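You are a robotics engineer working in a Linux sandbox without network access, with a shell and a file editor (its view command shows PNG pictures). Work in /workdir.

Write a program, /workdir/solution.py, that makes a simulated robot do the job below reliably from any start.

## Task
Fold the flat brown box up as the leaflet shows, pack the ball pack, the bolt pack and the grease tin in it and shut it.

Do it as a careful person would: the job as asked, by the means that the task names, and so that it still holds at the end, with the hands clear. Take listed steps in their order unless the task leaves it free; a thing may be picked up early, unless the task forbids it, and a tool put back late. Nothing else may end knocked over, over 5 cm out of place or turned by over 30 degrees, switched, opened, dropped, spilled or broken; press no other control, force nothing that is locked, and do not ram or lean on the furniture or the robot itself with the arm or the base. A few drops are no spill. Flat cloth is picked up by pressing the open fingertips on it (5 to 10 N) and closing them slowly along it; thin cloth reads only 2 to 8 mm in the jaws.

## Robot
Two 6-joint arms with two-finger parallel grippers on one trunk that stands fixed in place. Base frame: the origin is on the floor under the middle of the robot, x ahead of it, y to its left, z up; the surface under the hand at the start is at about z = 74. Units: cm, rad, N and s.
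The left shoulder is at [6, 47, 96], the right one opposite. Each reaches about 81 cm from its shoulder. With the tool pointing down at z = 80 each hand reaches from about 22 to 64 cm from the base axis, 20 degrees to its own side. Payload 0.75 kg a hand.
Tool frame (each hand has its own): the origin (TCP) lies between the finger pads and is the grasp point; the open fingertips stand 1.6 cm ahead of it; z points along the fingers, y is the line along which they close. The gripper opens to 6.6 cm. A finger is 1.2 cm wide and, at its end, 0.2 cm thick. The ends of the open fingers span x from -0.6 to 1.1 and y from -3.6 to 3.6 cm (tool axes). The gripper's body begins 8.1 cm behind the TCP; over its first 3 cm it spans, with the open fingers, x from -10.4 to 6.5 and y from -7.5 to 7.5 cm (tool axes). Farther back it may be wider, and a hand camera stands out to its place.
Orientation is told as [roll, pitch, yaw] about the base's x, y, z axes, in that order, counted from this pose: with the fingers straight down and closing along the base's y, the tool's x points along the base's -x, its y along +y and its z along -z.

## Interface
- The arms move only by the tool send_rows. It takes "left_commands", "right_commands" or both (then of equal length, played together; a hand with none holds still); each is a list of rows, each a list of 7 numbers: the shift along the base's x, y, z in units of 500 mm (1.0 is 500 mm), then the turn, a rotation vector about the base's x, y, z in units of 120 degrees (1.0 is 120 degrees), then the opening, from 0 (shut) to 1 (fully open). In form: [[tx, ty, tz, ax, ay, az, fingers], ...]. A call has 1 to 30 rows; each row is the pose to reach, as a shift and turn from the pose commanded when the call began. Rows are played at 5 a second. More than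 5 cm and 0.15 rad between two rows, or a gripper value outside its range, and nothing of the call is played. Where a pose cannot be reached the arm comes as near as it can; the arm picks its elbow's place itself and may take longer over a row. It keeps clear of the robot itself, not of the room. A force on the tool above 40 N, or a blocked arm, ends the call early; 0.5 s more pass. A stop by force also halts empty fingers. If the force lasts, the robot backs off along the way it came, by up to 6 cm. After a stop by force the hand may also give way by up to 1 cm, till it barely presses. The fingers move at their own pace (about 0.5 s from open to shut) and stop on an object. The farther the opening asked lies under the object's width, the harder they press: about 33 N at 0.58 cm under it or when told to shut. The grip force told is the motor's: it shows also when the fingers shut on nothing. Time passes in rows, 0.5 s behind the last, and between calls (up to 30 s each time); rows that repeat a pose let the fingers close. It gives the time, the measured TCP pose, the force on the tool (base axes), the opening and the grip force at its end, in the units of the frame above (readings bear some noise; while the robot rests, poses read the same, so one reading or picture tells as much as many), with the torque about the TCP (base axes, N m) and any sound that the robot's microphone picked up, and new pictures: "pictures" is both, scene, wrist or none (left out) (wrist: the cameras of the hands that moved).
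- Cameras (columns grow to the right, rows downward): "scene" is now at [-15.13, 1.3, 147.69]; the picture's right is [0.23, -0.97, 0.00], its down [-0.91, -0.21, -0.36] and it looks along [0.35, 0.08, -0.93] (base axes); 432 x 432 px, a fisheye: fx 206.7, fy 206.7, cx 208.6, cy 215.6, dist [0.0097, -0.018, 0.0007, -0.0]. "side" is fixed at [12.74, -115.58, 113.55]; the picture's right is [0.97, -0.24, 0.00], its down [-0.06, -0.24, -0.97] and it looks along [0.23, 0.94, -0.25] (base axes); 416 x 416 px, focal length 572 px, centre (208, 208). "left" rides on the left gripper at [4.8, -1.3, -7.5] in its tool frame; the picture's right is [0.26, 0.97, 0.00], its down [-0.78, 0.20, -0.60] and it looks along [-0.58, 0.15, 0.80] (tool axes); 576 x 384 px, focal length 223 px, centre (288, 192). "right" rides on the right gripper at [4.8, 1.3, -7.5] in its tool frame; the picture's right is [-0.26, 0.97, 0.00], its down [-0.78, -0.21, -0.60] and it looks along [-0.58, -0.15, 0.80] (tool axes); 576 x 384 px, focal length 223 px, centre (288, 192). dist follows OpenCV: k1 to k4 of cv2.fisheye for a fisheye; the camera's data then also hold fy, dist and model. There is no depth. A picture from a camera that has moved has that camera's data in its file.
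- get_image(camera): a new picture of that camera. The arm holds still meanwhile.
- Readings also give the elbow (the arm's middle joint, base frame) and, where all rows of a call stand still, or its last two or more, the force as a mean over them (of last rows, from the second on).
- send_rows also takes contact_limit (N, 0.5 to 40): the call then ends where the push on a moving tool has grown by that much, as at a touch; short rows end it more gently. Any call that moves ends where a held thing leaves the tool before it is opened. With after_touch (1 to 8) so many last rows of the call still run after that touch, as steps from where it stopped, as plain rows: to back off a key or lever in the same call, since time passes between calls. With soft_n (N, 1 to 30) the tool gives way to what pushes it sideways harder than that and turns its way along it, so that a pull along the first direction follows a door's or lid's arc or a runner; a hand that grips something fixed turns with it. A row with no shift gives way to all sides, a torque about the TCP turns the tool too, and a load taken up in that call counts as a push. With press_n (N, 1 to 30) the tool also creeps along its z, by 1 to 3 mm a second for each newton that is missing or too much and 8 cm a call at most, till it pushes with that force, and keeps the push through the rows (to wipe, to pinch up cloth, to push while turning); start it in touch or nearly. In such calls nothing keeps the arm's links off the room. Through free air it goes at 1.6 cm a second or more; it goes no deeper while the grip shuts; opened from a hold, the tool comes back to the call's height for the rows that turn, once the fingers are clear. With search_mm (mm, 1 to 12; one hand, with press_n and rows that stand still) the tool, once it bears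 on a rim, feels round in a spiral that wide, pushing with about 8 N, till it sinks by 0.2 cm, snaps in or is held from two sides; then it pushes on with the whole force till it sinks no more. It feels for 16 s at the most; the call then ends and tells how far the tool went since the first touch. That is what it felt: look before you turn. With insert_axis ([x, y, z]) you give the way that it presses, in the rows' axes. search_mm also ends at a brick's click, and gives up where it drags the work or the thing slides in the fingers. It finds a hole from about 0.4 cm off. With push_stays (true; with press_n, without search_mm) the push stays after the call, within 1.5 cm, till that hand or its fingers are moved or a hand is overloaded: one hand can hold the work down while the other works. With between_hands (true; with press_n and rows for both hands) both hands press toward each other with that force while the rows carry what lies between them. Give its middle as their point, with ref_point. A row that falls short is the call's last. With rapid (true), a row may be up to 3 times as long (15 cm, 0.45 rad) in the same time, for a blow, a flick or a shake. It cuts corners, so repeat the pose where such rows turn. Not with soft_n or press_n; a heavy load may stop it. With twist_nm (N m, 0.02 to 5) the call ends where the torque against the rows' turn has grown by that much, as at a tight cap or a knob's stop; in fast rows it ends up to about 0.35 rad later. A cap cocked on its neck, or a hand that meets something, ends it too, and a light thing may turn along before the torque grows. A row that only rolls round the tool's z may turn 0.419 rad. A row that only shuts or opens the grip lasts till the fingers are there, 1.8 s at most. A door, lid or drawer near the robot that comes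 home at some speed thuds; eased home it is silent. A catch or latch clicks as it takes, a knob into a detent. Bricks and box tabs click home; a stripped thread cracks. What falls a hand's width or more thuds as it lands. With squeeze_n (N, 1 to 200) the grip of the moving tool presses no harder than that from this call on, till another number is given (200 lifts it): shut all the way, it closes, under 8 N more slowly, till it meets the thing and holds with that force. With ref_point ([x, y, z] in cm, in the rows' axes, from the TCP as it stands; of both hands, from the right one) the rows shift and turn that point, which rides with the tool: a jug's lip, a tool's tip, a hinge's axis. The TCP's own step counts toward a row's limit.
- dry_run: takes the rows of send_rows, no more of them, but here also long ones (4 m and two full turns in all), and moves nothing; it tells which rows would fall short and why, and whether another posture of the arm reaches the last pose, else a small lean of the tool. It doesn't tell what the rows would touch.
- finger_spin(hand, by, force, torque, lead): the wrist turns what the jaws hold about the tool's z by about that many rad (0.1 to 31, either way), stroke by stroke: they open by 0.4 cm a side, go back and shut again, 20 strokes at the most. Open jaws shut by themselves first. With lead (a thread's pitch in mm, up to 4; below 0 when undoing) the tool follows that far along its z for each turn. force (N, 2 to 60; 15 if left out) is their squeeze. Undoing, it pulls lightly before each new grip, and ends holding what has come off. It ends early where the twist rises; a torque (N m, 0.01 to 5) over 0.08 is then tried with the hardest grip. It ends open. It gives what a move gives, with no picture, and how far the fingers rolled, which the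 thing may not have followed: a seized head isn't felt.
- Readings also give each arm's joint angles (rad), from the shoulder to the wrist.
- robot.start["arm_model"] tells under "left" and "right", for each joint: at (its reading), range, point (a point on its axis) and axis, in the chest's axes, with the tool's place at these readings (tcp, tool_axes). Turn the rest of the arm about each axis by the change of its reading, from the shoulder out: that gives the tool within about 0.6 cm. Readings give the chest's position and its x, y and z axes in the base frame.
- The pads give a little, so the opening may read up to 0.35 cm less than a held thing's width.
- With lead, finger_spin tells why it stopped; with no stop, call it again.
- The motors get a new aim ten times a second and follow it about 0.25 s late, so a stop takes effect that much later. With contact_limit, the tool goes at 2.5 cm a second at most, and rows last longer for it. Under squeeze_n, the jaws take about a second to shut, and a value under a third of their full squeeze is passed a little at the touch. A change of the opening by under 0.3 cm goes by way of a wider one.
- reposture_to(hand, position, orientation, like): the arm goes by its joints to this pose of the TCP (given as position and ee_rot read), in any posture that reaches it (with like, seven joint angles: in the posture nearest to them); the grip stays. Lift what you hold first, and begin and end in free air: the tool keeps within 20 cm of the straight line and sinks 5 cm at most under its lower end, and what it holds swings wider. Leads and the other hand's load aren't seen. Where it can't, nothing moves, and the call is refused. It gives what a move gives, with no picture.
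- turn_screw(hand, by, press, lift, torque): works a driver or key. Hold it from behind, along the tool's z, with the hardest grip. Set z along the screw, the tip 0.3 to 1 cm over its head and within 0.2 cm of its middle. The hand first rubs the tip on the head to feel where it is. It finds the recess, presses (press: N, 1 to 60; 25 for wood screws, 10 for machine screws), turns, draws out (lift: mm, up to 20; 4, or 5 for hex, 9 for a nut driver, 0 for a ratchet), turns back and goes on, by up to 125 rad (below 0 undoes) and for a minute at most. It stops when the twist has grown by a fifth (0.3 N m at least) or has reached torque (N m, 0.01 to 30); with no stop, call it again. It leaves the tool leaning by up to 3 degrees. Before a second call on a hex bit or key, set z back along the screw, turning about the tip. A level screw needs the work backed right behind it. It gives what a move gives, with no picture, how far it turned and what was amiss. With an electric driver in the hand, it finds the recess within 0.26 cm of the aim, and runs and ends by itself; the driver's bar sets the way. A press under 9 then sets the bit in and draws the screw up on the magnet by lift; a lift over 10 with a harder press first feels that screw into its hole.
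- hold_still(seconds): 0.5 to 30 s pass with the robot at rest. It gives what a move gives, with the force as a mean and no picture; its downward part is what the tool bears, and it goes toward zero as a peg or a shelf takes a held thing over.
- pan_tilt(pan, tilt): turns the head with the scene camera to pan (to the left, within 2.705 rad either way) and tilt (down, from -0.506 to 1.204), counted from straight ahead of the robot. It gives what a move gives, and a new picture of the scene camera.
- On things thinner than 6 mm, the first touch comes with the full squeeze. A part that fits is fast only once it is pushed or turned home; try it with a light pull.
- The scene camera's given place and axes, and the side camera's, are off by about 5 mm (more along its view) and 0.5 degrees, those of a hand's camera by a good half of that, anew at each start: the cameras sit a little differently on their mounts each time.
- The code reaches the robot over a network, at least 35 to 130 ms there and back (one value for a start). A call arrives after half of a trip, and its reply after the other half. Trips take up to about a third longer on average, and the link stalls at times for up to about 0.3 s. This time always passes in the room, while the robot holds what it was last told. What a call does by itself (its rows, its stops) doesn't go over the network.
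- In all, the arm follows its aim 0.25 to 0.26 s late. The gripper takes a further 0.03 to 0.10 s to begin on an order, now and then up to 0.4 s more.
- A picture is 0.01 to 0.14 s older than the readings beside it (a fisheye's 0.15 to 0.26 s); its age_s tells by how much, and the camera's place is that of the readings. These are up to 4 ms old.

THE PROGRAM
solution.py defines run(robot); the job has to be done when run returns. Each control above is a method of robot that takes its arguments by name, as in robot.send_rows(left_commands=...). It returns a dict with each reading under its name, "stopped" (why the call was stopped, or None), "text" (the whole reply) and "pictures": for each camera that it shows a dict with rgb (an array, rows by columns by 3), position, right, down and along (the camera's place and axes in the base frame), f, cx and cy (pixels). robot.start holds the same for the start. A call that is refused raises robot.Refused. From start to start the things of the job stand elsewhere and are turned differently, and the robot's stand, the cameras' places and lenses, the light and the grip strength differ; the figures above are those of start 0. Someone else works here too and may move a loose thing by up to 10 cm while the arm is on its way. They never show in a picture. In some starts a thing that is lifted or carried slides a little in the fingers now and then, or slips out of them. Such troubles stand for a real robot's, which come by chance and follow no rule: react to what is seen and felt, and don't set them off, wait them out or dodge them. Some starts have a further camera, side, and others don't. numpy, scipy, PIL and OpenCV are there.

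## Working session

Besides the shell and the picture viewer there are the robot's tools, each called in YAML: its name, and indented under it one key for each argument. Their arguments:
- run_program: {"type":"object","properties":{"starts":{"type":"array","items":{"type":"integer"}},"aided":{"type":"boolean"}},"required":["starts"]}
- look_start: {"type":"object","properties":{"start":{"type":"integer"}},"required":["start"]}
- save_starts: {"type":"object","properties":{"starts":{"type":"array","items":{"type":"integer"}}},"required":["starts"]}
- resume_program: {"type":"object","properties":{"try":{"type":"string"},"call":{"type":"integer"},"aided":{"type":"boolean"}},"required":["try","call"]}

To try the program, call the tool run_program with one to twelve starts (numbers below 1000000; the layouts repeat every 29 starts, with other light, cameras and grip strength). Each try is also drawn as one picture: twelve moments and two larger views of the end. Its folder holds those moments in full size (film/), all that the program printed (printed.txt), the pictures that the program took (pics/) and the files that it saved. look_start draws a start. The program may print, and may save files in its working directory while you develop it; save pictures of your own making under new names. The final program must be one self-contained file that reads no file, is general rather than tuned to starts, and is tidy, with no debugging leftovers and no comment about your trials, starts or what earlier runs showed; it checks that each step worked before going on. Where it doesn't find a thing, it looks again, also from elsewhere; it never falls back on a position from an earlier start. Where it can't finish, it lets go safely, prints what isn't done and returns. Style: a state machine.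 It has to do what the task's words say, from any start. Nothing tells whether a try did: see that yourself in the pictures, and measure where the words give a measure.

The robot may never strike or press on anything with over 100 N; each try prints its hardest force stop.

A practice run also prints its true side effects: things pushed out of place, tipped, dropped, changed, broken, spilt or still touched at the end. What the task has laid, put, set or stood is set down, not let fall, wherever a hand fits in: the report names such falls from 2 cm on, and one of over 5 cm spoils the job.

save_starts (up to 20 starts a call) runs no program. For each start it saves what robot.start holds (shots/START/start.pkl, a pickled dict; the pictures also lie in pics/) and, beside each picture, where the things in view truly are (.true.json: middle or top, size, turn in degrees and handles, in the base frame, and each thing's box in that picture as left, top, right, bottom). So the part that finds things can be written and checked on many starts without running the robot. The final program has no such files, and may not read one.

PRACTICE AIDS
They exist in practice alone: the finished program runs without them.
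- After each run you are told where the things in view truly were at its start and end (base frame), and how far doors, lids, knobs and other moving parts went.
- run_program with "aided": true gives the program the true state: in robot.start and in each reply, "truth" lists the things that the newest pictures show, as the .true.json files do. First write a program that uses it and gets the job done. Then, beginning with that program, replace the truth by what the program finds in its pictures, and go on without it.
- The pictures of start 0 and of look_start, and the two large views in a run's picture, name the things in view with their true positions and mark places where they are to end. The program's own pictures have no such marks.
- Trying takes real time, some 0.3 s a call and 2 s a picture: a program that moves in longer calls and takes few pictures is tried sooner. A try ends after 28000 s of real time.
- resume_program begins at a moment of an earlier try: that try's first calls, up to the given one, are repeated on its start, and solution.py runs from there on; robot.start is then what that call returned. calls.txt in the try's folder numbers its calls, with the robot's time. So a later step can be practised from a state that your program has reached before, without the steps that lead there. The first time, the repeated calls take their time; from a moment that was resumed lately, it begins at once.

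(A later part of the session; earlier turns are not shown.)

```bash
cd /workdir; cat src/a_geom.py src/b_arm.py
```

```text
import re
from collections import Counter
from contextlib import suppress
from functools import partial
from itertools import product

import cv2
import numpy as np
from scipy.linalg import block_diag
from scipy.ndimage import map_coordinates
from scipy.spatial.transform import Rotation

TABLE = 74.0
HANDS = ("left", "right")
X, Y, Z = np.eye(3)


# ---------------------------------------------------------------- geometry (cm)

def vec(*values):
    return np.array(values, float)


def unit(v):
    return v / np.maximum(np.linalg.norm(v, axis=-1, keepdims=True), 1e-9)


def spin(axis, angle):
    """Rotation matrix about a unit axis, in radians."""
    x, y, z = axis
    k = np.array([[0, -z, y], [z, 0, -x], [-y, x, 0]], float)
    return np.eye(3) + np.sin(angle) * k + (1 - np.cos(angle)) * k @ k


def turn(axis, degrees):
    return spin(axis, np.radians(degrees))


def rotvec(matrix):
    return Rotation.from_matrix(matrix).as_rotvec()


def matrix(vector):
    return Rotation.from_rotvec(vector).as_matrix()


def polar(radius, degrees):
    return radius * np.cos(np.radians(degrees)), radius * np.sin(np.radians(degrees))


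# ---------------------------------------------------------------- the blank
# Box frame: origin on the table under the middle of the box floor, y toward the
# front wall, x toward the far side wall. Outlines run anticlockwise on the flat blank.

CARD = 0.28
SIDE_X, SIDE_Y, END_Y, WALL = 8.65, 7.8, 8.15, 5.3
LID_X, LID_Y, FLAP_Y, INNER_END = 8.17, -13.45, -28.75, 19.2


def mirror_x(outline):
    return [(-x, y) for x, y in reversed(outline)]


def mirror_y(outline):
    return [(x, -y) for x, y in reversed(outline)]


def symmetric(half):
    return half + mirror_x(half)


SIDE = [(SIDE_X, -SIDE_Y), (13.95, -SIDE_Y), (13.95, SIDE_Y), (SIDE_X, SIDE_Y)]
EAR = [(8.95, SIDE_Y), (13.75, SIDE_Y), (13.75, 11.9), (12.75, 13.75), (8.95, 13.75)]
WING = [(LID_X, -27.8), (12.45, -26.3), (12.45, -19.2), (11.6, -16.9), (10.35, -15.2), (9.2, -14.25), (LID_X, -14.0)]
PANELS = {  # name: parent, a point on the crease, the crease's axis, outline
    "floor": (None, (0, 0), X, symmetric([(SIDE_X, -END_Y), (SIDE_X, END_Y)])),
    "far side": ("floor", (SIDE_X, 0), -Y, SIDE),
    "near side": ("floor", (-SIDE_X, 0), Y, mirror_x(SIDE)),
    "far front ear": ("far side", (0, SIDE_Y), X, EAR),
    "near front ear": ("near side", (0, SIDE_Y), X, mirror_x(EAR)),
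    "far back ear": ("far side", (0, -SIDE_Y), -X, mirror_y(EAR)),
    "near back ear": ("near side", (0, -SIDE_Y), -X, mirror_x(mirror_y(EAR))),
    "front wall": ("floor", (0, END_Y), X, symmetric([(SIDE_X, END_Y), (SIDE_X, 13.45)])),
    "wall top": ("front wall", (0, 13.45), X, symmetric([(8.3, 13.45), (8.3, 14.15)])),
    "inner wall": ("wall top", (0, 14.15), X, symmetric([(8.22, 14.15), (8.22, INNER_END)])),
    "back wall": ("floor", (0, -END_Y), -X, symmetric([(SIDE_X, LID_Y), (SIDE_X, -END_Y)])),
    "lid": ("back wall", (0, LID_Y), -X, symmetric([(LID_X, FLAP_Y), (LID_X, LID_Y)])),
    "far wing": ("lid", (LID_X, 0), -Y, WING),
    "near wing": ("lid", (-LID_X, 0), Y, mirror_x(WING)),
    "flap": ("lid", (0, FLAP_Y), -X, symmetric([(6.5, -33.05), (7.6, FLAP_Y)])),
}
NAMES = list(PANELS)
CREASES = NAMES[1:]
END_NAMES = {1: "far", -1: "near"}
OUTLINES = [np.array([(x, y, 0) for x, y in PANELS[name][3]], float) for name in NAMES]


def carries(crease, panel):
    """Whether the panel moves when that crease is folded."""
    return panel is not None and (panel == crease or carries(crease, PANELS[panel][0]))


def edge_samples(spacing=0.5):
    """Points along all panel edges: the point, its outward normal and its panel's number."""
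    found = []
    for number, outline in enumerate(OUTLINES):
        for a, b in zip(outline, np.roll(outline, -1, 0)):
            count = int(np.linalg.norm(b - a) / spacing)
            found += [(a + (b - a) * (k + 0.5) / count, np.cross(unit(b - a), Z), number) for k in range(count)]
    return [np.array(column) for column in zip(*found)]


def face_samples(spacing=0.6):
    """Points spread over all panels: the point and its panel's number."""
    found = [(vec(x, y, 0), number) for number, outline in enumerate(OUTLINES)
             for x in np.arange(*np.sort(outline[:, 0])[[0, -1]], spacing) for y in np.arange(*np.sort(outline[:, 1])[[0, -1]], spacing)
             if cv2.pointPolygonTest(outline[:, :2].astype(np.float32), (float(x), float(y)), True) > 0.4]
    return [np.array(column) for column in zip(*found)]


EDGE_POINTS, EDGE_NORMALS, EDGE_PANELS = edge_samples()
FACE_POINTS, FACE_PANELS = face_samples()
CARRIES = np.array([[carries(crease, panel) for crease in CREASES] for panel in NAMES])


def panel_poses(place, angles):
    """Rotations and shifts that take the flat panels to the base frame."""
    rotations, shifts = [spin(Z, place[2])], [vec(place[0], place[1], TABLE + CARD / 2)]
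    for name, angle in zip(CREASES, angles):
        parent, point, axis, _ = PANELS[name]
        k, fold, point = NAMES.index(parent), spin(axis, angle), vec(*point, 0)
        rotations.append(rotations[k] @ fold)
        shifts.append(shifts[k] + rotations[k] @ (point - fold @ point))
    return np.array(rotations), np.array(shifts)


def first_card(poses, eye, targets):
    """How far each ray from the eye goes till it meets card; 1 is the way to its target."""
    nearest = np.full(len(targets), np.inf)
    for rotation, shift, outline in zip(*poses, OUTLINES):
        start, rays = (eye - shift) @ rotation, (targets - eye) @ rotation
        way = -start[2] / np.where(np.abs(rays[:, 2]) < 1e-9, 1e-9, rays[:, 2])
        offset = (start + way[:, None] * rays)[:, None] - outline
        sides = np.roll(outline, -1, 0) - outline
        inside = (sides[:, 0] * offset[..., 1] >= sides[:, 1] * offset[..., 0]).all(1)
        nearest = np.where(inside & (way > 0), np.minimum(nearest, way), nearest)
    return nearest


# ---------------------------------------------------------------- the arms

UPPER_ARM, FOREARM, HAND = vec(6, 0, 30), vec(0, 0, 30), vec(0, 0, 20)
TOOL_DOWN = np.diag([-1.0, 1.0, -1.0])
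TIP = vec(0.38, 0, 1.55)  # between the fingertips, tool frame
OPEN = 6.6
FRICTION_LAG = vec(0.0053, 0.0115, 0.007, 0.002, 0.0013, 0.004)  # rad; the shoulder's goes with its load
SAG = vec(0, 0.0054, 0.001, 0, 0.004, 0)  # rad per N m of the hand's weight
STIFFNESS = vec(80, 250, 200, 25, 120, 25)  # N m per rad


class Goal:
    """Where a hand's fingertips are to be, how wide, and the force they are to exert."""

    def __init__(self, tip, rotation, width, push=(0, 0, 0)):
        self.tip, self.rotation, self.width, self.push = vec(*tip), rotation, width, vec(*push)

    def toward(self, other, part):
        rotation = matrix(part * rotvec(other.rotation @ self.rotation.T)) @ self.rotation
        return Goal(self.tip + part * (other.tip - self.tip), rotation,
                    self.width + part * (other.width - self.width), self.push + part * (other.push - self.push))


class Arm:
    """Turns goals into rows, making up for the joints' offsets, friction, sag and softness."""

    def __init__(self, name, reading):
        self.name = name
        self.side = 1 if name == "left" else -1
        self.offsets, self.stretch = np.zeros(6), np.zeros(3)
        self.lag, self.load = FRICTION_LAG, np.ones(6)
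        self.doubt = np.diag(np.square(np.r_[np.zeros(6), 0.2 * FRICTION_LAG]))
        self.read(reading)
        self.goal = Goal(*self.true_tip(), min(self.width, OPEN))
        self.restart()

    def forward(self, q):
        """TCP, tool axes, Jacobian and joint places."""
        roll = -self.side * Z
        point, rotation, axes, points = vec(6, 47 * self.side, 96), np.eye(3), [], []
        for axis, angle, link in zip((roll, Y, Y, roll, Y, roll), q, (0 * Z, UPPER_ARM, FOREARM, 0 * Z, 0 * Z, HAND)):
            axes.append(rotation @ axis)
            points.append(point)
            rotation = rotation @ spin(axis, angle)
            point = point + rotation @ link
        axes, points = np.array(axes), np.array(points)
        return point, rotation, np.vstack([np.cross(axes, point - points).T, axes.T]), points

    def inverse(self, point, rotation, q):
        scale = vec(1, 1, 1, 20, 20, 20)
        for _ in range(25):
            at, axes, jacobian, _ = self.forward(q)
            error = scale * np.r_[point - at, rotvec(rotation @ axes.T)]
            if np.linalg.norm(error) < 0.003:
                break
            jacobian = scale[:, None] * jacobian
            step = np.linalg.solve(jacobian.T @ jacobian + 0.5 * np.eye(6), jacobian.T @ error)
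            q = q + step * min(1, 0.3 / max(np.abs(step).max(), 1e-9))
            q[2] = max(q[2], 0.3)
        return q

    def read(self, reading):
        self.position = vec(*reading[self.name + "_position"])
        self.axes = Rotation.from_euler("xyz", reading[self.name + "_ee_rot"]).as_matrix() @ TOOL_DOWN
        self.width = reading[self.name + "_grip_width"]
        self.force = vec(*reading[self.name + "_ft_force"])
        self.q = self.inverse(self.position, self.axes, np.delete(reading[self.name + "_joint angles"], 2))

    def restart(self):
        """Takes the command to be what holds the arm where it stands."""
        self.command = Goal(*self.forward(self.q - self.give(self.q, 0 * Z)[0])[:2], self.goal.width)
        self.goal = Goal(*self.true_tip(), self.goal.width)
        self.wanted = self.learnt_at = self.q
        self.lead, self.bias = np.zeros(6), np.zeros(6)
        self.doubt[:6, :6] += np.diag(np.square([0.6] * 3 + [0.02] * 3))

    def true_tip(self, q=None):
        point, rotation = self.forward((self.q if q is None else q) + self.offsets)[:2]
        return point + rotation @ (self.stretch + TIP), rotation

    def reach(self, tip, rotation):
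        """How far the wrist would be from the shoulder."""
        return np.linalg.norm(tip - rotation @ (TIP + HAND) - vec(6, 47 * self.side, 96))

    def present(self):
        """The last goal, as it stands with what is now known of the arm."""
        return Goal(*self.true_tip(self.wanted), self.goal.width, self.goal.push)

    def give(self, q, push):
        """How far the joints sink under the hand's weight, and yield to a push of the fingertips."""
        _, rotation, jacobian, _ = self.forward(q)

        def torque(lever, force):
            return jacobian.T @ np.r_[force, np.cross(rotation @ lever, force)] / 100

        return SAG * torque(-12 * Z, -9 * Z), -torque(TIP, push) / STIFFNESS

    def aim(self, goal):
        """The command that takes the arm on to this goal."""
        true = self.inverse(goal.tip - goal.rotation @ (self.stretch + TIP), goal.rotation, self.wanted + self.offsets)
        q = true - self.offsets
        self.lead = np.clip(self.lead + 6 * (q - self.wanted) / FRICTION_LAG, -1, 1)
        self.wanted, self.goal = q, goal
        point, rotation, jacobian, _ = self.forward(q)
        sag, strain = self.give(q, goal.push)
        self.load[1] = max(abs(sag[1] + 0.6 * strain[1]) / 0.022, 0.25)
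        twist = jacobian @ (self.lead * self.load * self.lag - sag - strain) - np.r_[self.bias[:3], rotation @ self.bias[3:]]
        return Goal(point + twist[:3], matrix(twist[3:]) @ rotation, goal.width)

    def rows(self, commands):
        origin, self.command = self.command, commands[-1]
        return [[float(v) for v in (*(c.tip - origin.tip) / 50, *rotvec(c.rotation @ origin.rotation.T) / np.radians(120),
                                    np.clip(c.width / OPEN, 0, 1))] for c in commands]

    def learn(self):
        """After a move through free air: learns the command's bias and the joints' lag from where the arm came to rest."""
        point, rotation, jacobian, _ = self.forward(self.wanted)
        error = np.r_[self.position - point, rotvec(self.axes @ rotation.T)]
        drift = 0.6 + 2 * np.linalg.norm(self.q - self.learnt_at)
        self.doubt[:6, :6] += np.diag(np.square(drift * vec(0.08, 0.08, 0.08, 0.003, 0.003, 0.003)))
        stuck = jacobian * self.lag * np.where(np.abs(self.lead) < 1, 0.7, 0.15)
        effect = np.c_[block_diag(np.eye(3), rotation), -jacobian * self.lead * self.load]
        noise = stuck @ stuck.T + np.diag(np.square([0.03] * 3 + [0.002] * 3))
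        spread = effect @ self.doubt @ effect.T + noise
        gain = self.doubt @ effect.T @ np.linalg.inv(spread) / max(error @ np.linalg.solve(spread, error) / 12, 1)
        self.bias, self.lag = self.bias + gain[:6] @ error, np.clip(self.lag + gain[6:] @ error, 0, 2 * FRICTION_LAG)
        self.doubt = self.doubt - gain @ effect @ self.doubt
        self.wanted = self.learnt_at = self.q

    def spheres(self):
        """Balls that cover the arm, as rows of x, y, z and radius."""
        point, rotation, _, joints = self.forward(self.q + self.offsets)
        chain = [(joints[1], joints[2], 5.0), (joints[2], joints[4], 4.5), (joints[4], point - 10 * rotation[:, 2], 4.5)]
        balls = [(*(a + (b - a) * t), radius) for a, b, radius in chain for t in np.linspace(0, 1, 8)]
        half = self.width / 2
        parts = [(0, y, -8.5, 3.2) for y in (-6, -3, 0, 3, 6)] + [(-8.5, 0, -12, 3.8), (-5, 0, -13, 2.5), (5, 0, -8, 2.5)]
        parts += [(0.2, s * (half + out), z, radius) for s in (-1, 1)
                  for out, z, radius in ((0.2, 0.8, 1.1), (0.6, -0.8, 1.7), (1.1, -2.6, 2.4), (1.5, -4.8, 3.2))]
        return np.array(balls + [(*(point + rotation @ (self.stretch + part[:3])), part[3]) for part in np.array(parts)])
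```

```bash
cd /workdir; cat src/c_track.py src/d_rig.py
```

```text
# ---------------------------------------------------------------- seeing the box

class Camera:
    """A picture with its camera's place."""

    def __init__(self, picture):
        self.picture = picture
        self.eye = vec(*picture["position"])
        self.axes = np.column_stack([picture[key] for key in ("right", "down", "along")])
        self.f = picture["f"]

    def move(self, pivot, rotation, shift):
        self.eye, self.axes = pivot + rotation @ (self.eye - pivot) + shift, rotation @ self.axes

    def project(self, points):
        """Pixel columns and rows, counted from the middle of the first pixel."""
        local, p = (points - self.eye) @ self.axes, self.picture
        if p.get("model") == "fisheye":
            radius = np.maximum(np.hypot(local[..., 0], local[..., 1]), 1e-9)
            angle = np.arctan2(radius, local[..., 2])
            scale = angle * np.polyval([*p["dist"][::-1], 1], angle ** 2) / radius
        else:
            scale = 1 / np.maximum(local[..., 2], 0.05)
        return local[..., :2] * scale[..., None] * (p["f"], p.get("fy", p["f"])) + (p["cx"] - 0.5, p["cy"] - 0.5)

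    def plan_view(self, xs, ys, height):
        """The picture as it would look from above on a level plane; rows go with x, columns with y."""
        points = np.stack(np.broadcast_arrays(xs[:, None], ys[None], height), -1)
        pixels = self.project(points).astype(np.float32)
        return cv2.remap(self.picture["rgb"], pixels[..., 0], pixels[..., 1], cv2.INTER_LINEAR)


def brownness(rgb):
    rgb = rgb.astype(np.float32) + 10
    return np.log(rgb[..., 0] / rgb[..., 2])


class View:
    """A picture's feature maps, with the state of the arms when it was taken."""

    def __init__(self, name, picture, arms):
        self.name, self.picture = name, picture
        smooth = cv2.GaussianBlur(picture["rgb"].astype(np.float32), (0, 0), 0.6)
        self.brown, self.light = brownness(smooth), np.log(smooth.mean(2) + 10)
        self.covered = np.zeros(self.brown.shape, np.uint8)
        self.blockers = np.vstack([arm.spheres() for hand, arm in arms.items() if hand != name])
        if name in arms:
            arm = self.arm = arms[name]
            self.q, self.width = arm.q, arm.width
            self.cover_fingers()

    def cover_fingers(self):
        camera = Camera(self.picture)
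        point, rotation = self.arm.forward(self.q)[:2]
        for s in (-1, 1):
            corners = vec(*[(x, s * (self.width / 2 + y), z) for x, y, z in FINGER])
            hull = cv2.convexHull(np.clip(camera.project(point + corners @ rotation.T), -3000, 3000).astype(np.int32))
            cv2.fillConvexPoly(self.covered, hull, 1)
        self.covered = cv2.dilate(self.covered, np.ones((15, 15), np.uint8))

    def shows(self, camera, points):
        """Which points lie in the picture with no arm before them."""
        distance = np.linalg.norm(points - camera.eye, axis=1, keepdims=True)
        balls = self.blockers[:, :3] - camera.eye
        ahead = (points - camera.eye) / distance @ balls.T
        along = np.clip(ahead, 0, distance)
        clear = ((balls ** 2).sum(1) - 2 * along * ahead + along ** 2 > self.blockers[:, 3] ** 2).all(1)
        pixels = camera.project(points)
        return clear & ((pixels > 2) & (pixels < vec(*self.brown.shape[::-1]) - 3)).all(1)

    def profiles(self, image, pixels, normals, offsets, order=1, outside=np.nan):
        at = pixels[:, None] + offsets[None, :, None] * normals[:, None]
        return map_coordinates(image, [at[..., 1], at[..., 0]], order=order, cval=outside)

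    def steps(self, image, pixels, normals, reach):
        """How much the image falls across each normal, at offsets within the reach; NaN where it is covered."""
        offsets = np.arange(-reach - 1.5, reach + 1.6, 0.5)
        values = self.profiles(image, pixels, normals, offsets)
        values[self.profiles(self.covered, pixels, normals, offsets, 0, 1) > 0] = np.nan
        return values[:, :-6] - values[:, 6:], offsets[3:-3]


FINGER = [(x, y, z) for z, xs, ys in ((1.55, (-0.15, 0.9), (0, 0.15)), (-3.0, (-2.2, 2.2), (0.3, 2.35)),
                                      (-4.7, (-2.9, 2.9), (0.4, 2.7))) for x in xs for y in ys]
FINGER_EDGES = [((0.88, 0, 1.55), (-0.12, 0, 1.55)), ((-0.12, 0, 1.55), (-0.72, 0.1, 0.05)),
                ((0.88, 0.1, 1.55), (1.18, 0.83, 0.05))]


def peaks(strength, offsets):
    """The place and height of each profile's highest peak."""
    strength = np.nan_to_num(strength)
    best, height = strength.argmax(1), strength.max(1)
    near = np.abs(np.arange(len(offsets)) - best[:, None]) < 5
    weight = np.clip(strength - 0.5 * height[:, None], 0, None) * near
    inside = (best > 0) & (best < len(offsets) - 1)
    return (weight * offsets).sum(1) / np.maximum(weight.sum(1), 1e-9), height * inside


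class Tracker:
    """Kalman filter over the box's place and creases and the errors of the arms and cameras."""

    PLACE, ANGLES, SCENE, JITTER = slice(0, 3), slice(3, 17), slice(17, 23), slice(47, 53)
    JOINTS = {"left": slice(23, 29), "right": slice(35, 41)}
    STRETCH = {"left": slice(29, 32), "right": slice(41, 44)}
    MOUNT = {"left": slice(32, 35), "right": slice(44, 47)}

    def __init__(self, arms):
        self.arms = arms
        self.x = np.zeros(53)
        self.x[0] = 40
        self.half_brown = dict.fromkeys((*HANDS, "scene"), 0.3)  # for each camera, the shade between card and table
        arm = [0.02, 0.015, 0.015, 0.05, 0.04, 0.04] + [0.15, 0.15, 0.4] + [0.3] * 3
        self.cov = np.diag(np.square([2, 2, 0.1] + [0.002] * 14 + [0.5] * 3 + [0.01] * 3 + 2 * arm + [0.1] * 6))

    @property
    def origin(self):
        return vec(self.x[0], self.x[1], TABLE)

    @property
    def axes(self):
        return spin(Z, self.x[2])

    def angle(self, crease):
        return np.degrees(self.x[3 + CREASES.index(crease)])

    def angles(self, supposed):
        """All creases' angles in radians, with some supposed to stand otherwise."""
        return [np.radians(supposed[name]) if name in supposed else angle for name, angle in zip(CREASES, self.x[self.ANGLES])]

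    def poses(self, supposed=()):
        return panel_poses(self.x[self.PLACE], self.angles(supposed))

    def point(self, panel, flat, supposed=()):
        """Where a point of the flat blank is, in the box's frame."""
        rotations, shifts = self.poses(supposed)
        return (rotations[NAMES.index(panel)] @ flat + shifts[NAMES.index(panel)] - self.origin) @ self.axes

    def reset(self, index, value, spread):
        self.x[index] = value
        self.cov[index, :] = self.cov[:, index] = 0
        self.cov[index, index] = spread ** 2

    def expect(self, crease, degrees, spread):
        self.reset(3 + CREASES.index(crease), np.radians(degrees), np.radians(spread))

    def loosen(self, shift, degrees):
        """The box may have moved by about that much."""
        self.cov[self.PLACE, self.PLACE] += np.diag(np.square([shift, shift, np.radians(degrees)]))

    def camera(self, view):
        """The view's camera at its true place, and the twist (about the origin) that each state gives it."""
        camera, x = Camera(view.picture), self.x
        twists = np.zeros((len(x), 6))

        def free(part, pivot):
            camera.move(pivot, matrix(x[part][3:]), x[part][:3])
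            twists[part] = np.block([[np.eye(3), np.zeros((3, 3))], [np.cross(pivot, np.eye(3)), np.eye(3)]])

        if view.name == "scene":
            free(self.SCENE, camera.eye)
            return camera, twists
        hand = view.name
        read, read_axes = view.arm.forward(view.q)[:2]
        true, axes, jacobian, joints = view.arm.forward(view.q + x[self.JOINTS[hand]])
        camera.move(read, axes @ read_axes.T, true - read + axes @ (x[self.STRETCH[hand]] + x[self.MOUNT[hand]]))
        twists[self.JOINTS[hand]] = np.c_[np.cross(joints, jacobian[3:].T), jacobian[3:].T]
        twists[self.STRETCH[hand], :3] = twists[self.MOUNT[hand], :3] = axes.T
        free(self.JITTER, true)
        return camera, twists

    def edges(self, view, camera, poses):
        """The card's edges that the camera can see: points, panels, pixels, outward normals, and whether card lies behind."""
        rotations, shifts = poses[0][EDGE_PANELS], poses[1][EDGE_PANELS]
        points = np.einsum("nij,nj->ni", rotations, EDGE_POINTS) + shifts
        outward, face = np.einsum("nij,nj->ni", rotations, EDGE_NORMALS), rotations[:, :, 2]
        distance = np.linalg.norm(points - camera.eye, axis=1, keepdims=True)
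        sight = (points - camera.eye) / distance
        across = unit(np.cross(np.cross(face, outward), sight))
        across *= np.sign((across * outward).sum(1, keepdims=True))
        seen = np.abs((face * sight).sum(1)) > 0.12
        seen &= first_card(poses, camera.eye, points - 0.05 * outward) > 1 - 0.5 / distance[:, 0]
        points = points + face * np.sign((across * face).sum(1, keepdims=True)) * CARD / 2
        beyond = first_card(poses, camera.eye, points + across * np.maximum(3 * distance / camera.f, 0.3))
        seen &= beyond > 1 + 1.0 / distance[:, 0]
        seen &= view.shows(camera, points)
        pixels = camera.project(points)
        tangent = camera.project(points + 0.05 * np.cross(face, outward)) - pixels
        normals = unit(tangent[:, ::-1] * (1, -1))
        normals *= np.sign((normals * (camera.project(points + 0.05 * across) - pixels)).sum(1, keepdims=True))
        return points[seen], EDGE_PANELS[seen], pixels[seen], normals[seen], np.isfinite(beyond[seen])

    def sensitivity(self, camera, twists, poses, points, panels, normals):
        """Pixels that each edge point moves along its normal, per unit of each state."""
        pixels = camera.project(points)
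        slope = np.stack([((camera.project(points + 0.01 * e) - pixels) * normals).sum(1) / 0.01 for e in np.eye(3)], 1)
        twists = -twists
        twists[0, :3], twists[1, :3], twists[2] = X, Y, np.r_[np.cross(self.origin, Z), Z]
        for k, name in enumerate(CREASES, 1):
            axis, point = poses[0][k] @ PANELS[name][2], poses[0][k] @ vec(*PANELS[name][1], 0) + poses[1][k]
            twists[2 + k] = np.r_[np.cross(point, axis), axis]
        rates = np.c_[slope, np.cross(points, slope)] @ twists.T
        rates[:, self.ANGLES] *= CARRIES[panels]
        return rates, np.linalg.norm(slope, axis=1)

    def update(self, view):
        """Fits the model to the card's outline. Returns 1 if the picture fits, -1 if it doesn't, 0 if it shows too little."""
        for k, spread in zip(range(47, 53), [0.1] * 3 + [0.005] * 3):
            self.reset(k, 0, spread)
        prior, precision = self.x.copy(), np.linalg.inv(self.cov)
        cov, expected, count = self.cov, 0, 0
        for shrink in (1, 0.7, 0.45, 0.3, 0.18, 0.1, 0, 0):
            (camera, twists), poses = self.camera(view), self.poses()
            points, panels, pixels, normals, on_card = self.edges(view, camera, poses)
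            points, panels, pixels, normals = (a[~on_card] for a in (points, panels, pixels, normals))
            if len(points) < 10:
                break
            rates, scale = self.sensitivity(camera, twists, poses, points, panels, normals)
            reach = np.clip(3 * shrink * np.sqrt(((rates @ self.cov) * rates).sum(1)), 2 + 0.2 * scale, 45)
            steps, offsets = view.steps(view.brown, pixels, normals, np.ceil(reach.max()))
            shown = np.isfinite(steps[:, len(offsets) // 2])
            miss, height = peaks(steps * np.clip(1.5 - np.abs(offsets) / reach[:, None], 0, 1), offsets)
            found = shown & (height > 0.12)
            noise = np.hypot(0.5, 0.12 * scale)
            tolerance = np.maximum(noise, reach / 4)
            state = self.x
            for _ in range(5):
                residual = miss - rates @ (state - self.x)
                weight = found / (1 + (residual / tolerance) ** 2) ** 2 / (2 * np.hypot(noise, shrink * reach / 4)) ** 2
                cov = np.linalg.inv(precision + rates.T @ (weight[:, None] * rates))
                state = prior + cov @ rates.T @ (weight * (miss + rates @ (self.x - prior)))
            self.x = state
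            expected, count = shown.sum(), (found & (np.abs(residual) < 2 * noise)).sum()
        if count < max(expected / 2, 20):
            self.x = prior
        else:
            self.cov = (cov + cov.T) / 2
            self.half_brown[view.name] = np.median(view.profiles(view.brown, pixels + miss[:, None] * normals, normals, np.zeros(1))[found])
        for hand, arm in self.arms.items():
            arm.offsets, arm.stretch = self.x[self.JOINTS[hand]].copy(), self.x[self.STRETCH[hand]].copy()
        return 1 if count >= max(expected / 2, 20) else -int(expected >= 30 and count < 0.4 * expected)

    def locate(self, views):
        """Tries places within 4 cm and 15 degrees of the supposed one, and takes that where the card's outline shows best."""
        tries = vec(*product(np.linspace(-1, 1, 13), repeat=3))
        moves, scores = tries * (4, 4, np.radians(15)), -8 * (tries ** 2).sum(1)
        turns = matrix(moves[:, 2:] * Z)
        for view in views:
            camera = self.camera(view)[0]
            points, _, _, normals, on_card = self.edges(view, camera, self.poses())
            points, normals = points[~on_card], normals[~on_card]
            pixels = camera.project((points - self.origin) @ turns.transpose(0, 2, 1) + self.origin + (moves * (1, 1, 0))[:, None])
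            across = normals * 0.6 * camera.f / np.linalg.norm(points - camera.eye, axis=1, keepdims=True)
            brown = np.where(view.covered, np.nan, view.brown)
            inside, outside = (map_coordinates(brown, (pixels + s * across).T[::-1], order=0, cval=np.nan) for s in (-1, 1))
            scores += np.nansum(np.clip((inside - outside) / 0.25, -1, 1), 0)
        self.x[self.PLACE] += moves[scores.argmax()]
        self.loosen(0.7, 2.5)

    def favours(self, first, second, *views):
        """Of the places where two sets of crease angles would look different, the share that looks like the first."""
        votes = np.concatenate([self.votes(view, first, second) for view in views])
        return (votes.sum() + 3) / (len(votes) + 6)

    def votes(self, view, first, second):
        camera, guesses = self.camera(view)[0], [self.poses(first), self.poses(second)]
        panels = FACE_PANELS[CARRIES[FACE_PANELS][:, [CREASES.index(name) for name in {**first, **second}]].any(1)]
        points = np.vstack([np.einsum("nij,nj->ni", rotations[panels], FACE_POINTS[np.isin(FACE_PANELS, panels)]) + shifts[panels]
                            for rotations, shifts in guesses])
        points = points[view.shows(camera, points)]
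        columns, rows = np.round(camera.project(points)).astype(int).T
        card = [np.isfinite(first_card(poses, camera.eye, points)) for poses in guesses]
        telling = (card[0] != card[1]) & (view.covered[rows, columns] == 0)
        agrees = (view.brown[rows, columns] > self.half_brown[view.name]) == card[0]
        return agrees[telling]

    def find_mount(self, view):
        """Finds how a hand's camera sits on its mount from where the open fingertips show."""
        point, rotation = view.arm.forward(view.q)[:2]
        ends = vec(*[[(x, s * (view.width / 2 + y), z) for x, y, z in edge] for s in (-1, 1) for edge in FINGER_EDGES])
        parts = np.linspace(0.2, 0.8, 7)[:, None, None]
        points = (ends[:, 0] + parts * (ends[:, 1] - ends[:, 0])).reshape(-1, 3)
        tangents = np.tile(ends[:, 1] - ends[:, 0], (len(parts), 1))
        middles = np.c_[np.full(len(points), 0.3), np.sign(points[:, 1]) * (view.width / 2 + 0.4), np.zeros(len(points))]
        camera, shift = Camera(view.picture), np.zeros(3)

        def pixels(local):
            return camera.project(point + (local - shift) @ rotation.T)

        for reach in (14, 8, 4, 3):
            at = pixels(points)
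            normals = unit((pixels(points + 0.05 * tangents) - at)[:, ::-1] * (1, -1))
            normals *= np.sign((normals * (at - pixels(middles))).sum(1, keepdims=True))
            offsets = np.arange(-reach - 1, reach + 1.1, 0.5)
            values = np.exp(view.profiles(view.light, at, normals, offsets))
            miss, height = peaks(values[:, 4:] - values[:, :-4], offsets[2:-2])
            rates = np.stack([((pixels(points - 0.01 * e) - at) * normals).sum(1) / 0.01 for e in np.eye(3)], 1)
            step = np.zeros(3)
            for _ in range(5):
                weight = (height > 15) / (1 + ((miss - rates @ step) / (reach / 3)) ** 2)
                step = np.linalg.solve(rates.T @ (weight[:, None] * rates) + 10 * np.eye(3), rates.T @ (weight * miss) - 10 * shift)
            shift = shift + step
        if np.mean((height > 15) & (np.abs(miss) < 1.5)) < 0.6:
            return False
        for k, value in enumerate(shift):
            self.reset(self.MOUNT[view.name].start + k, value, 0.05)
        return True

    def search(self, view, turns, stands):
        """Searches the table for the box's shape, turned by these angles and with its creases in one of these stands. Returns whether it shows."""
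        cell, span = 0.5, 36
        camera = self.camera(view)[0]
        xs, ys = np.arange(25 - span, 60 + span, cell), np.arange(-35 - span, 20 + span, cell)
        plan = camera.plan_view(xs, ys, TABLE + CARD)
        brown = brownness(plan)
        table = (xs[:, None] > 25) & (xs[:, None] < 65) & (np.abs(ys + 10) < 40) & (plan.max(2) > 70)
        low, high = np.percentile(brown[table], (25, 94))
        evidence = np.clip((brown - (low + high) / 2) / (high - low + 1e-6) * 4, -1, 1) * (plan.max(2) > 70) * (xs[:, None] > 23)
        found = []
        for stand, yaw in product(stands, self.x[2] + np.radians(turns)):
            shape = np.zeros((int(2 * span / cell) + 1,) * 2, np.float32)
            for rotation, shift, outline in zip(*panel_poses((*self.x[:2], yaw), self.angles(stand)), OUTLINES):
                rays = outline @ rotation.T + shift - camera.eye
                shadow = camera.eye + rays * (TABLE + CARD / 2 - camera.eye[2]) / rays[:, 2:]
                cv2.fillConvexPoly(shape, np.round(((shadow - self.origin)[:, 1::-1] + span) / cell).astype(np.int32), 1)
            shape = 2 * shape - cv2.dilate(shape, np.ones((9, 9), np.uint8))
            _, score, _, (column, row) = cv2.minMaxLoc(cv2.matchTemplate(evidence.astype(np.float32), shape, cv2.TM_CCORR))
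            found.append((score / np.abs(shape).sum(), (xs[row] + span, ys[column] + span, yaw), stand))
        score, place, stand = max(found, key=lambda match: match[0])
        if score > 0.4:
            self.x[self.PLACE] = place
            self.loosen(1.0, 3)
            for crease, degrees in stand.items():
                self.expect(crease, degrees, 7)
        return score > 0.4

# ---------------------------------------------------------------- moving and looking

class Trouble(Exception):
    """A step did not go as planned. It may name an earlier state to go back to."""

    def __init__(self, what, back_to=None):
        super().__init__(what)
        self.back_to = back_to


def require(condition, otherwise, back_to=None):
    if not condition:
        raise Trouble(otherwise, back_to)


def hand_axes(yaw, toward_y=0, toward_x=0):
    """A hand pointing down, turned by yaw, with its body then leaning toward +y and +x (degrees)."""
    return turn(Y, toward_x) @ turn(X, -toward_y) @ turn(Z, yaw) @ TOOL_DOWN


def item_axes(yaw, lean):
    """A hand pointing down and turned by yaw, leaning about the line of its jaws toward its camera."""
    return turn(Z, yaw) @ hand_axes(0, 0, -lean)


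def divide(moments, step, swing, settle=False):
    """Fills in between the moments, each a goal for every hand, so that no hand goes farther than a step or a swing."""
    filled = []
    for before, after in zip(moments, moments[1:]):
        count = int(np.ceil(max(max(np.linalg.norm(b.tip - a.tip) / step, np.linalg.norm(rotvec(b.rotation @ a.rotation.T)) / swing, 1e-3)
                                for a, b in zip(before, after))))
        filled += [[a.toward(b, (n + 1) / count) for a, b in zip(before, after)] for n in range(count)]
        if settle and count > 2:
            filled.append(after)
    return filled


class Rig:
    """Both arms, the cameras and what is known of the box."""

    def __init__(self, robot):
        self.robot = robot
        self.arms = {hand: Arm(hand, robot.start) for hand in HANDS}
        self.box = Tracker(self.arms)
        self.clicks = 0

    def at(self, tip, rotation, width=OPEN, push=(0, 0, 0)):
        """A goal given in the box's frame."""
        axes = self.box.axes
        return Goal(self.box.origin + axes @ tip, axes @ rotation, width, axes @ push)

    def tip(self, hand):
        """Where a hand's fingertips are, in the box's frame."""
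        return (self.arms[hand].true_tip()[0] - self.box.origin) @ self.box.axes

    def take(self, reply):
        for arm in self.arms.values():
            arm.read(reply)
        self.clicks += reply["text"].count("click")
        return reply

    def move(self, paths, step=3.5, rest=0, free=False, laden=False, **options):
        """Plays each hand's list of goals, together. Free moves end in the air, where the arm's lag can be learnt.

        Card that springs off the fingers stops a call like a dropped thing does; unless the hand is laden, the move goes on.
        """
        arms = [self.arms[hand] for hand in paths]
        count = max(map(len, paths.values()))
        corners = [[path[min(k, len(path) - 1)] for path in paths.values()] for k in range(count)]
        goals = divide([[arm.present() for arm in arms]] + corners, step, 0.125, free)
        aims = [[arm.aim(goal) for arm, goal in zip(arms, moment)] for moment in goals + goals[-1:] * rest]
        commands = divide([[arm.command for arm in arms]] + aims, 4.9, 0.147)
        for first in range(0, len(commands), 30):
            rows = {arm.name + "_commands": arm.rows(track) for arm, track in zip(arms, zip(*commands[first:first + 30]))}
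            reply = self.take(self.robot.send_rows(**rows, **options, pictures="none"))
            if stop := "a hand fell short" if "short by" in reply["text"] else reply["stopped"]:
                pushing = {hand: [arm.present()] for hand, arm in self.arms.items() if arm.goal.push.any()}
                for arm in self.arms.values():
                    arm.restart()
                require("left the tool" in stop and not laden, stop)
                played = min(first + int(re.search(r"row (\d+)", stop)[1]), len(goals))
                return self.move(pushing | dict(zip(paths, zip(*goals[played - 1:]))), step, rest, free and not pushing, **options)
        if free:
            for hand in paths:
                self.arms[hand].learn()

    def grip(self, hand, width):
        goal = self.arms[hand].present()
        self.move({hand: [Goal(goal.tip, goal.rotation, width, goal.push)]}, rest=2)

    def rise(self, *hands_and_height):
        """The hands stop pushing and go straight up."""
        *hands, height = hands_and_height
        starts = {hand: self.arms[hand].present() for hand in hands}
        self.move({hand: [Goal(start.tip + up * Z, start.rotation, start.width) for up in (0, 0.7, height)] for hand, start in starts.items()},
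                  rest=1, free=True)

    def wait(self, seconds):
        self.take(self.robot.hold_still(seconds=seconds))

    def view(self, camera):
        return View(camera, self.robot.get_image(camera=camera)["pictures"][camera], self.arms)

    def look(self, *cameras, moved=False):
        """Brings what is known of the box up to date, searching nearby if it may have moved or doesn't fit the pictures."""
        box, views = self.box, [self.view(camera) for camera in cameras]
        if moved:
            box.locate(views)
        box.loosen(0.3, 1)
        fits = [box.update(view) for view in views]
        if max(fits) < 1 and min(fits) < 0:
            views.insert(0, self.view("scene"))
            box.locate(views)
            require(max([box.update(view) for view in views]) > 0, "the box isn't where it was")
```

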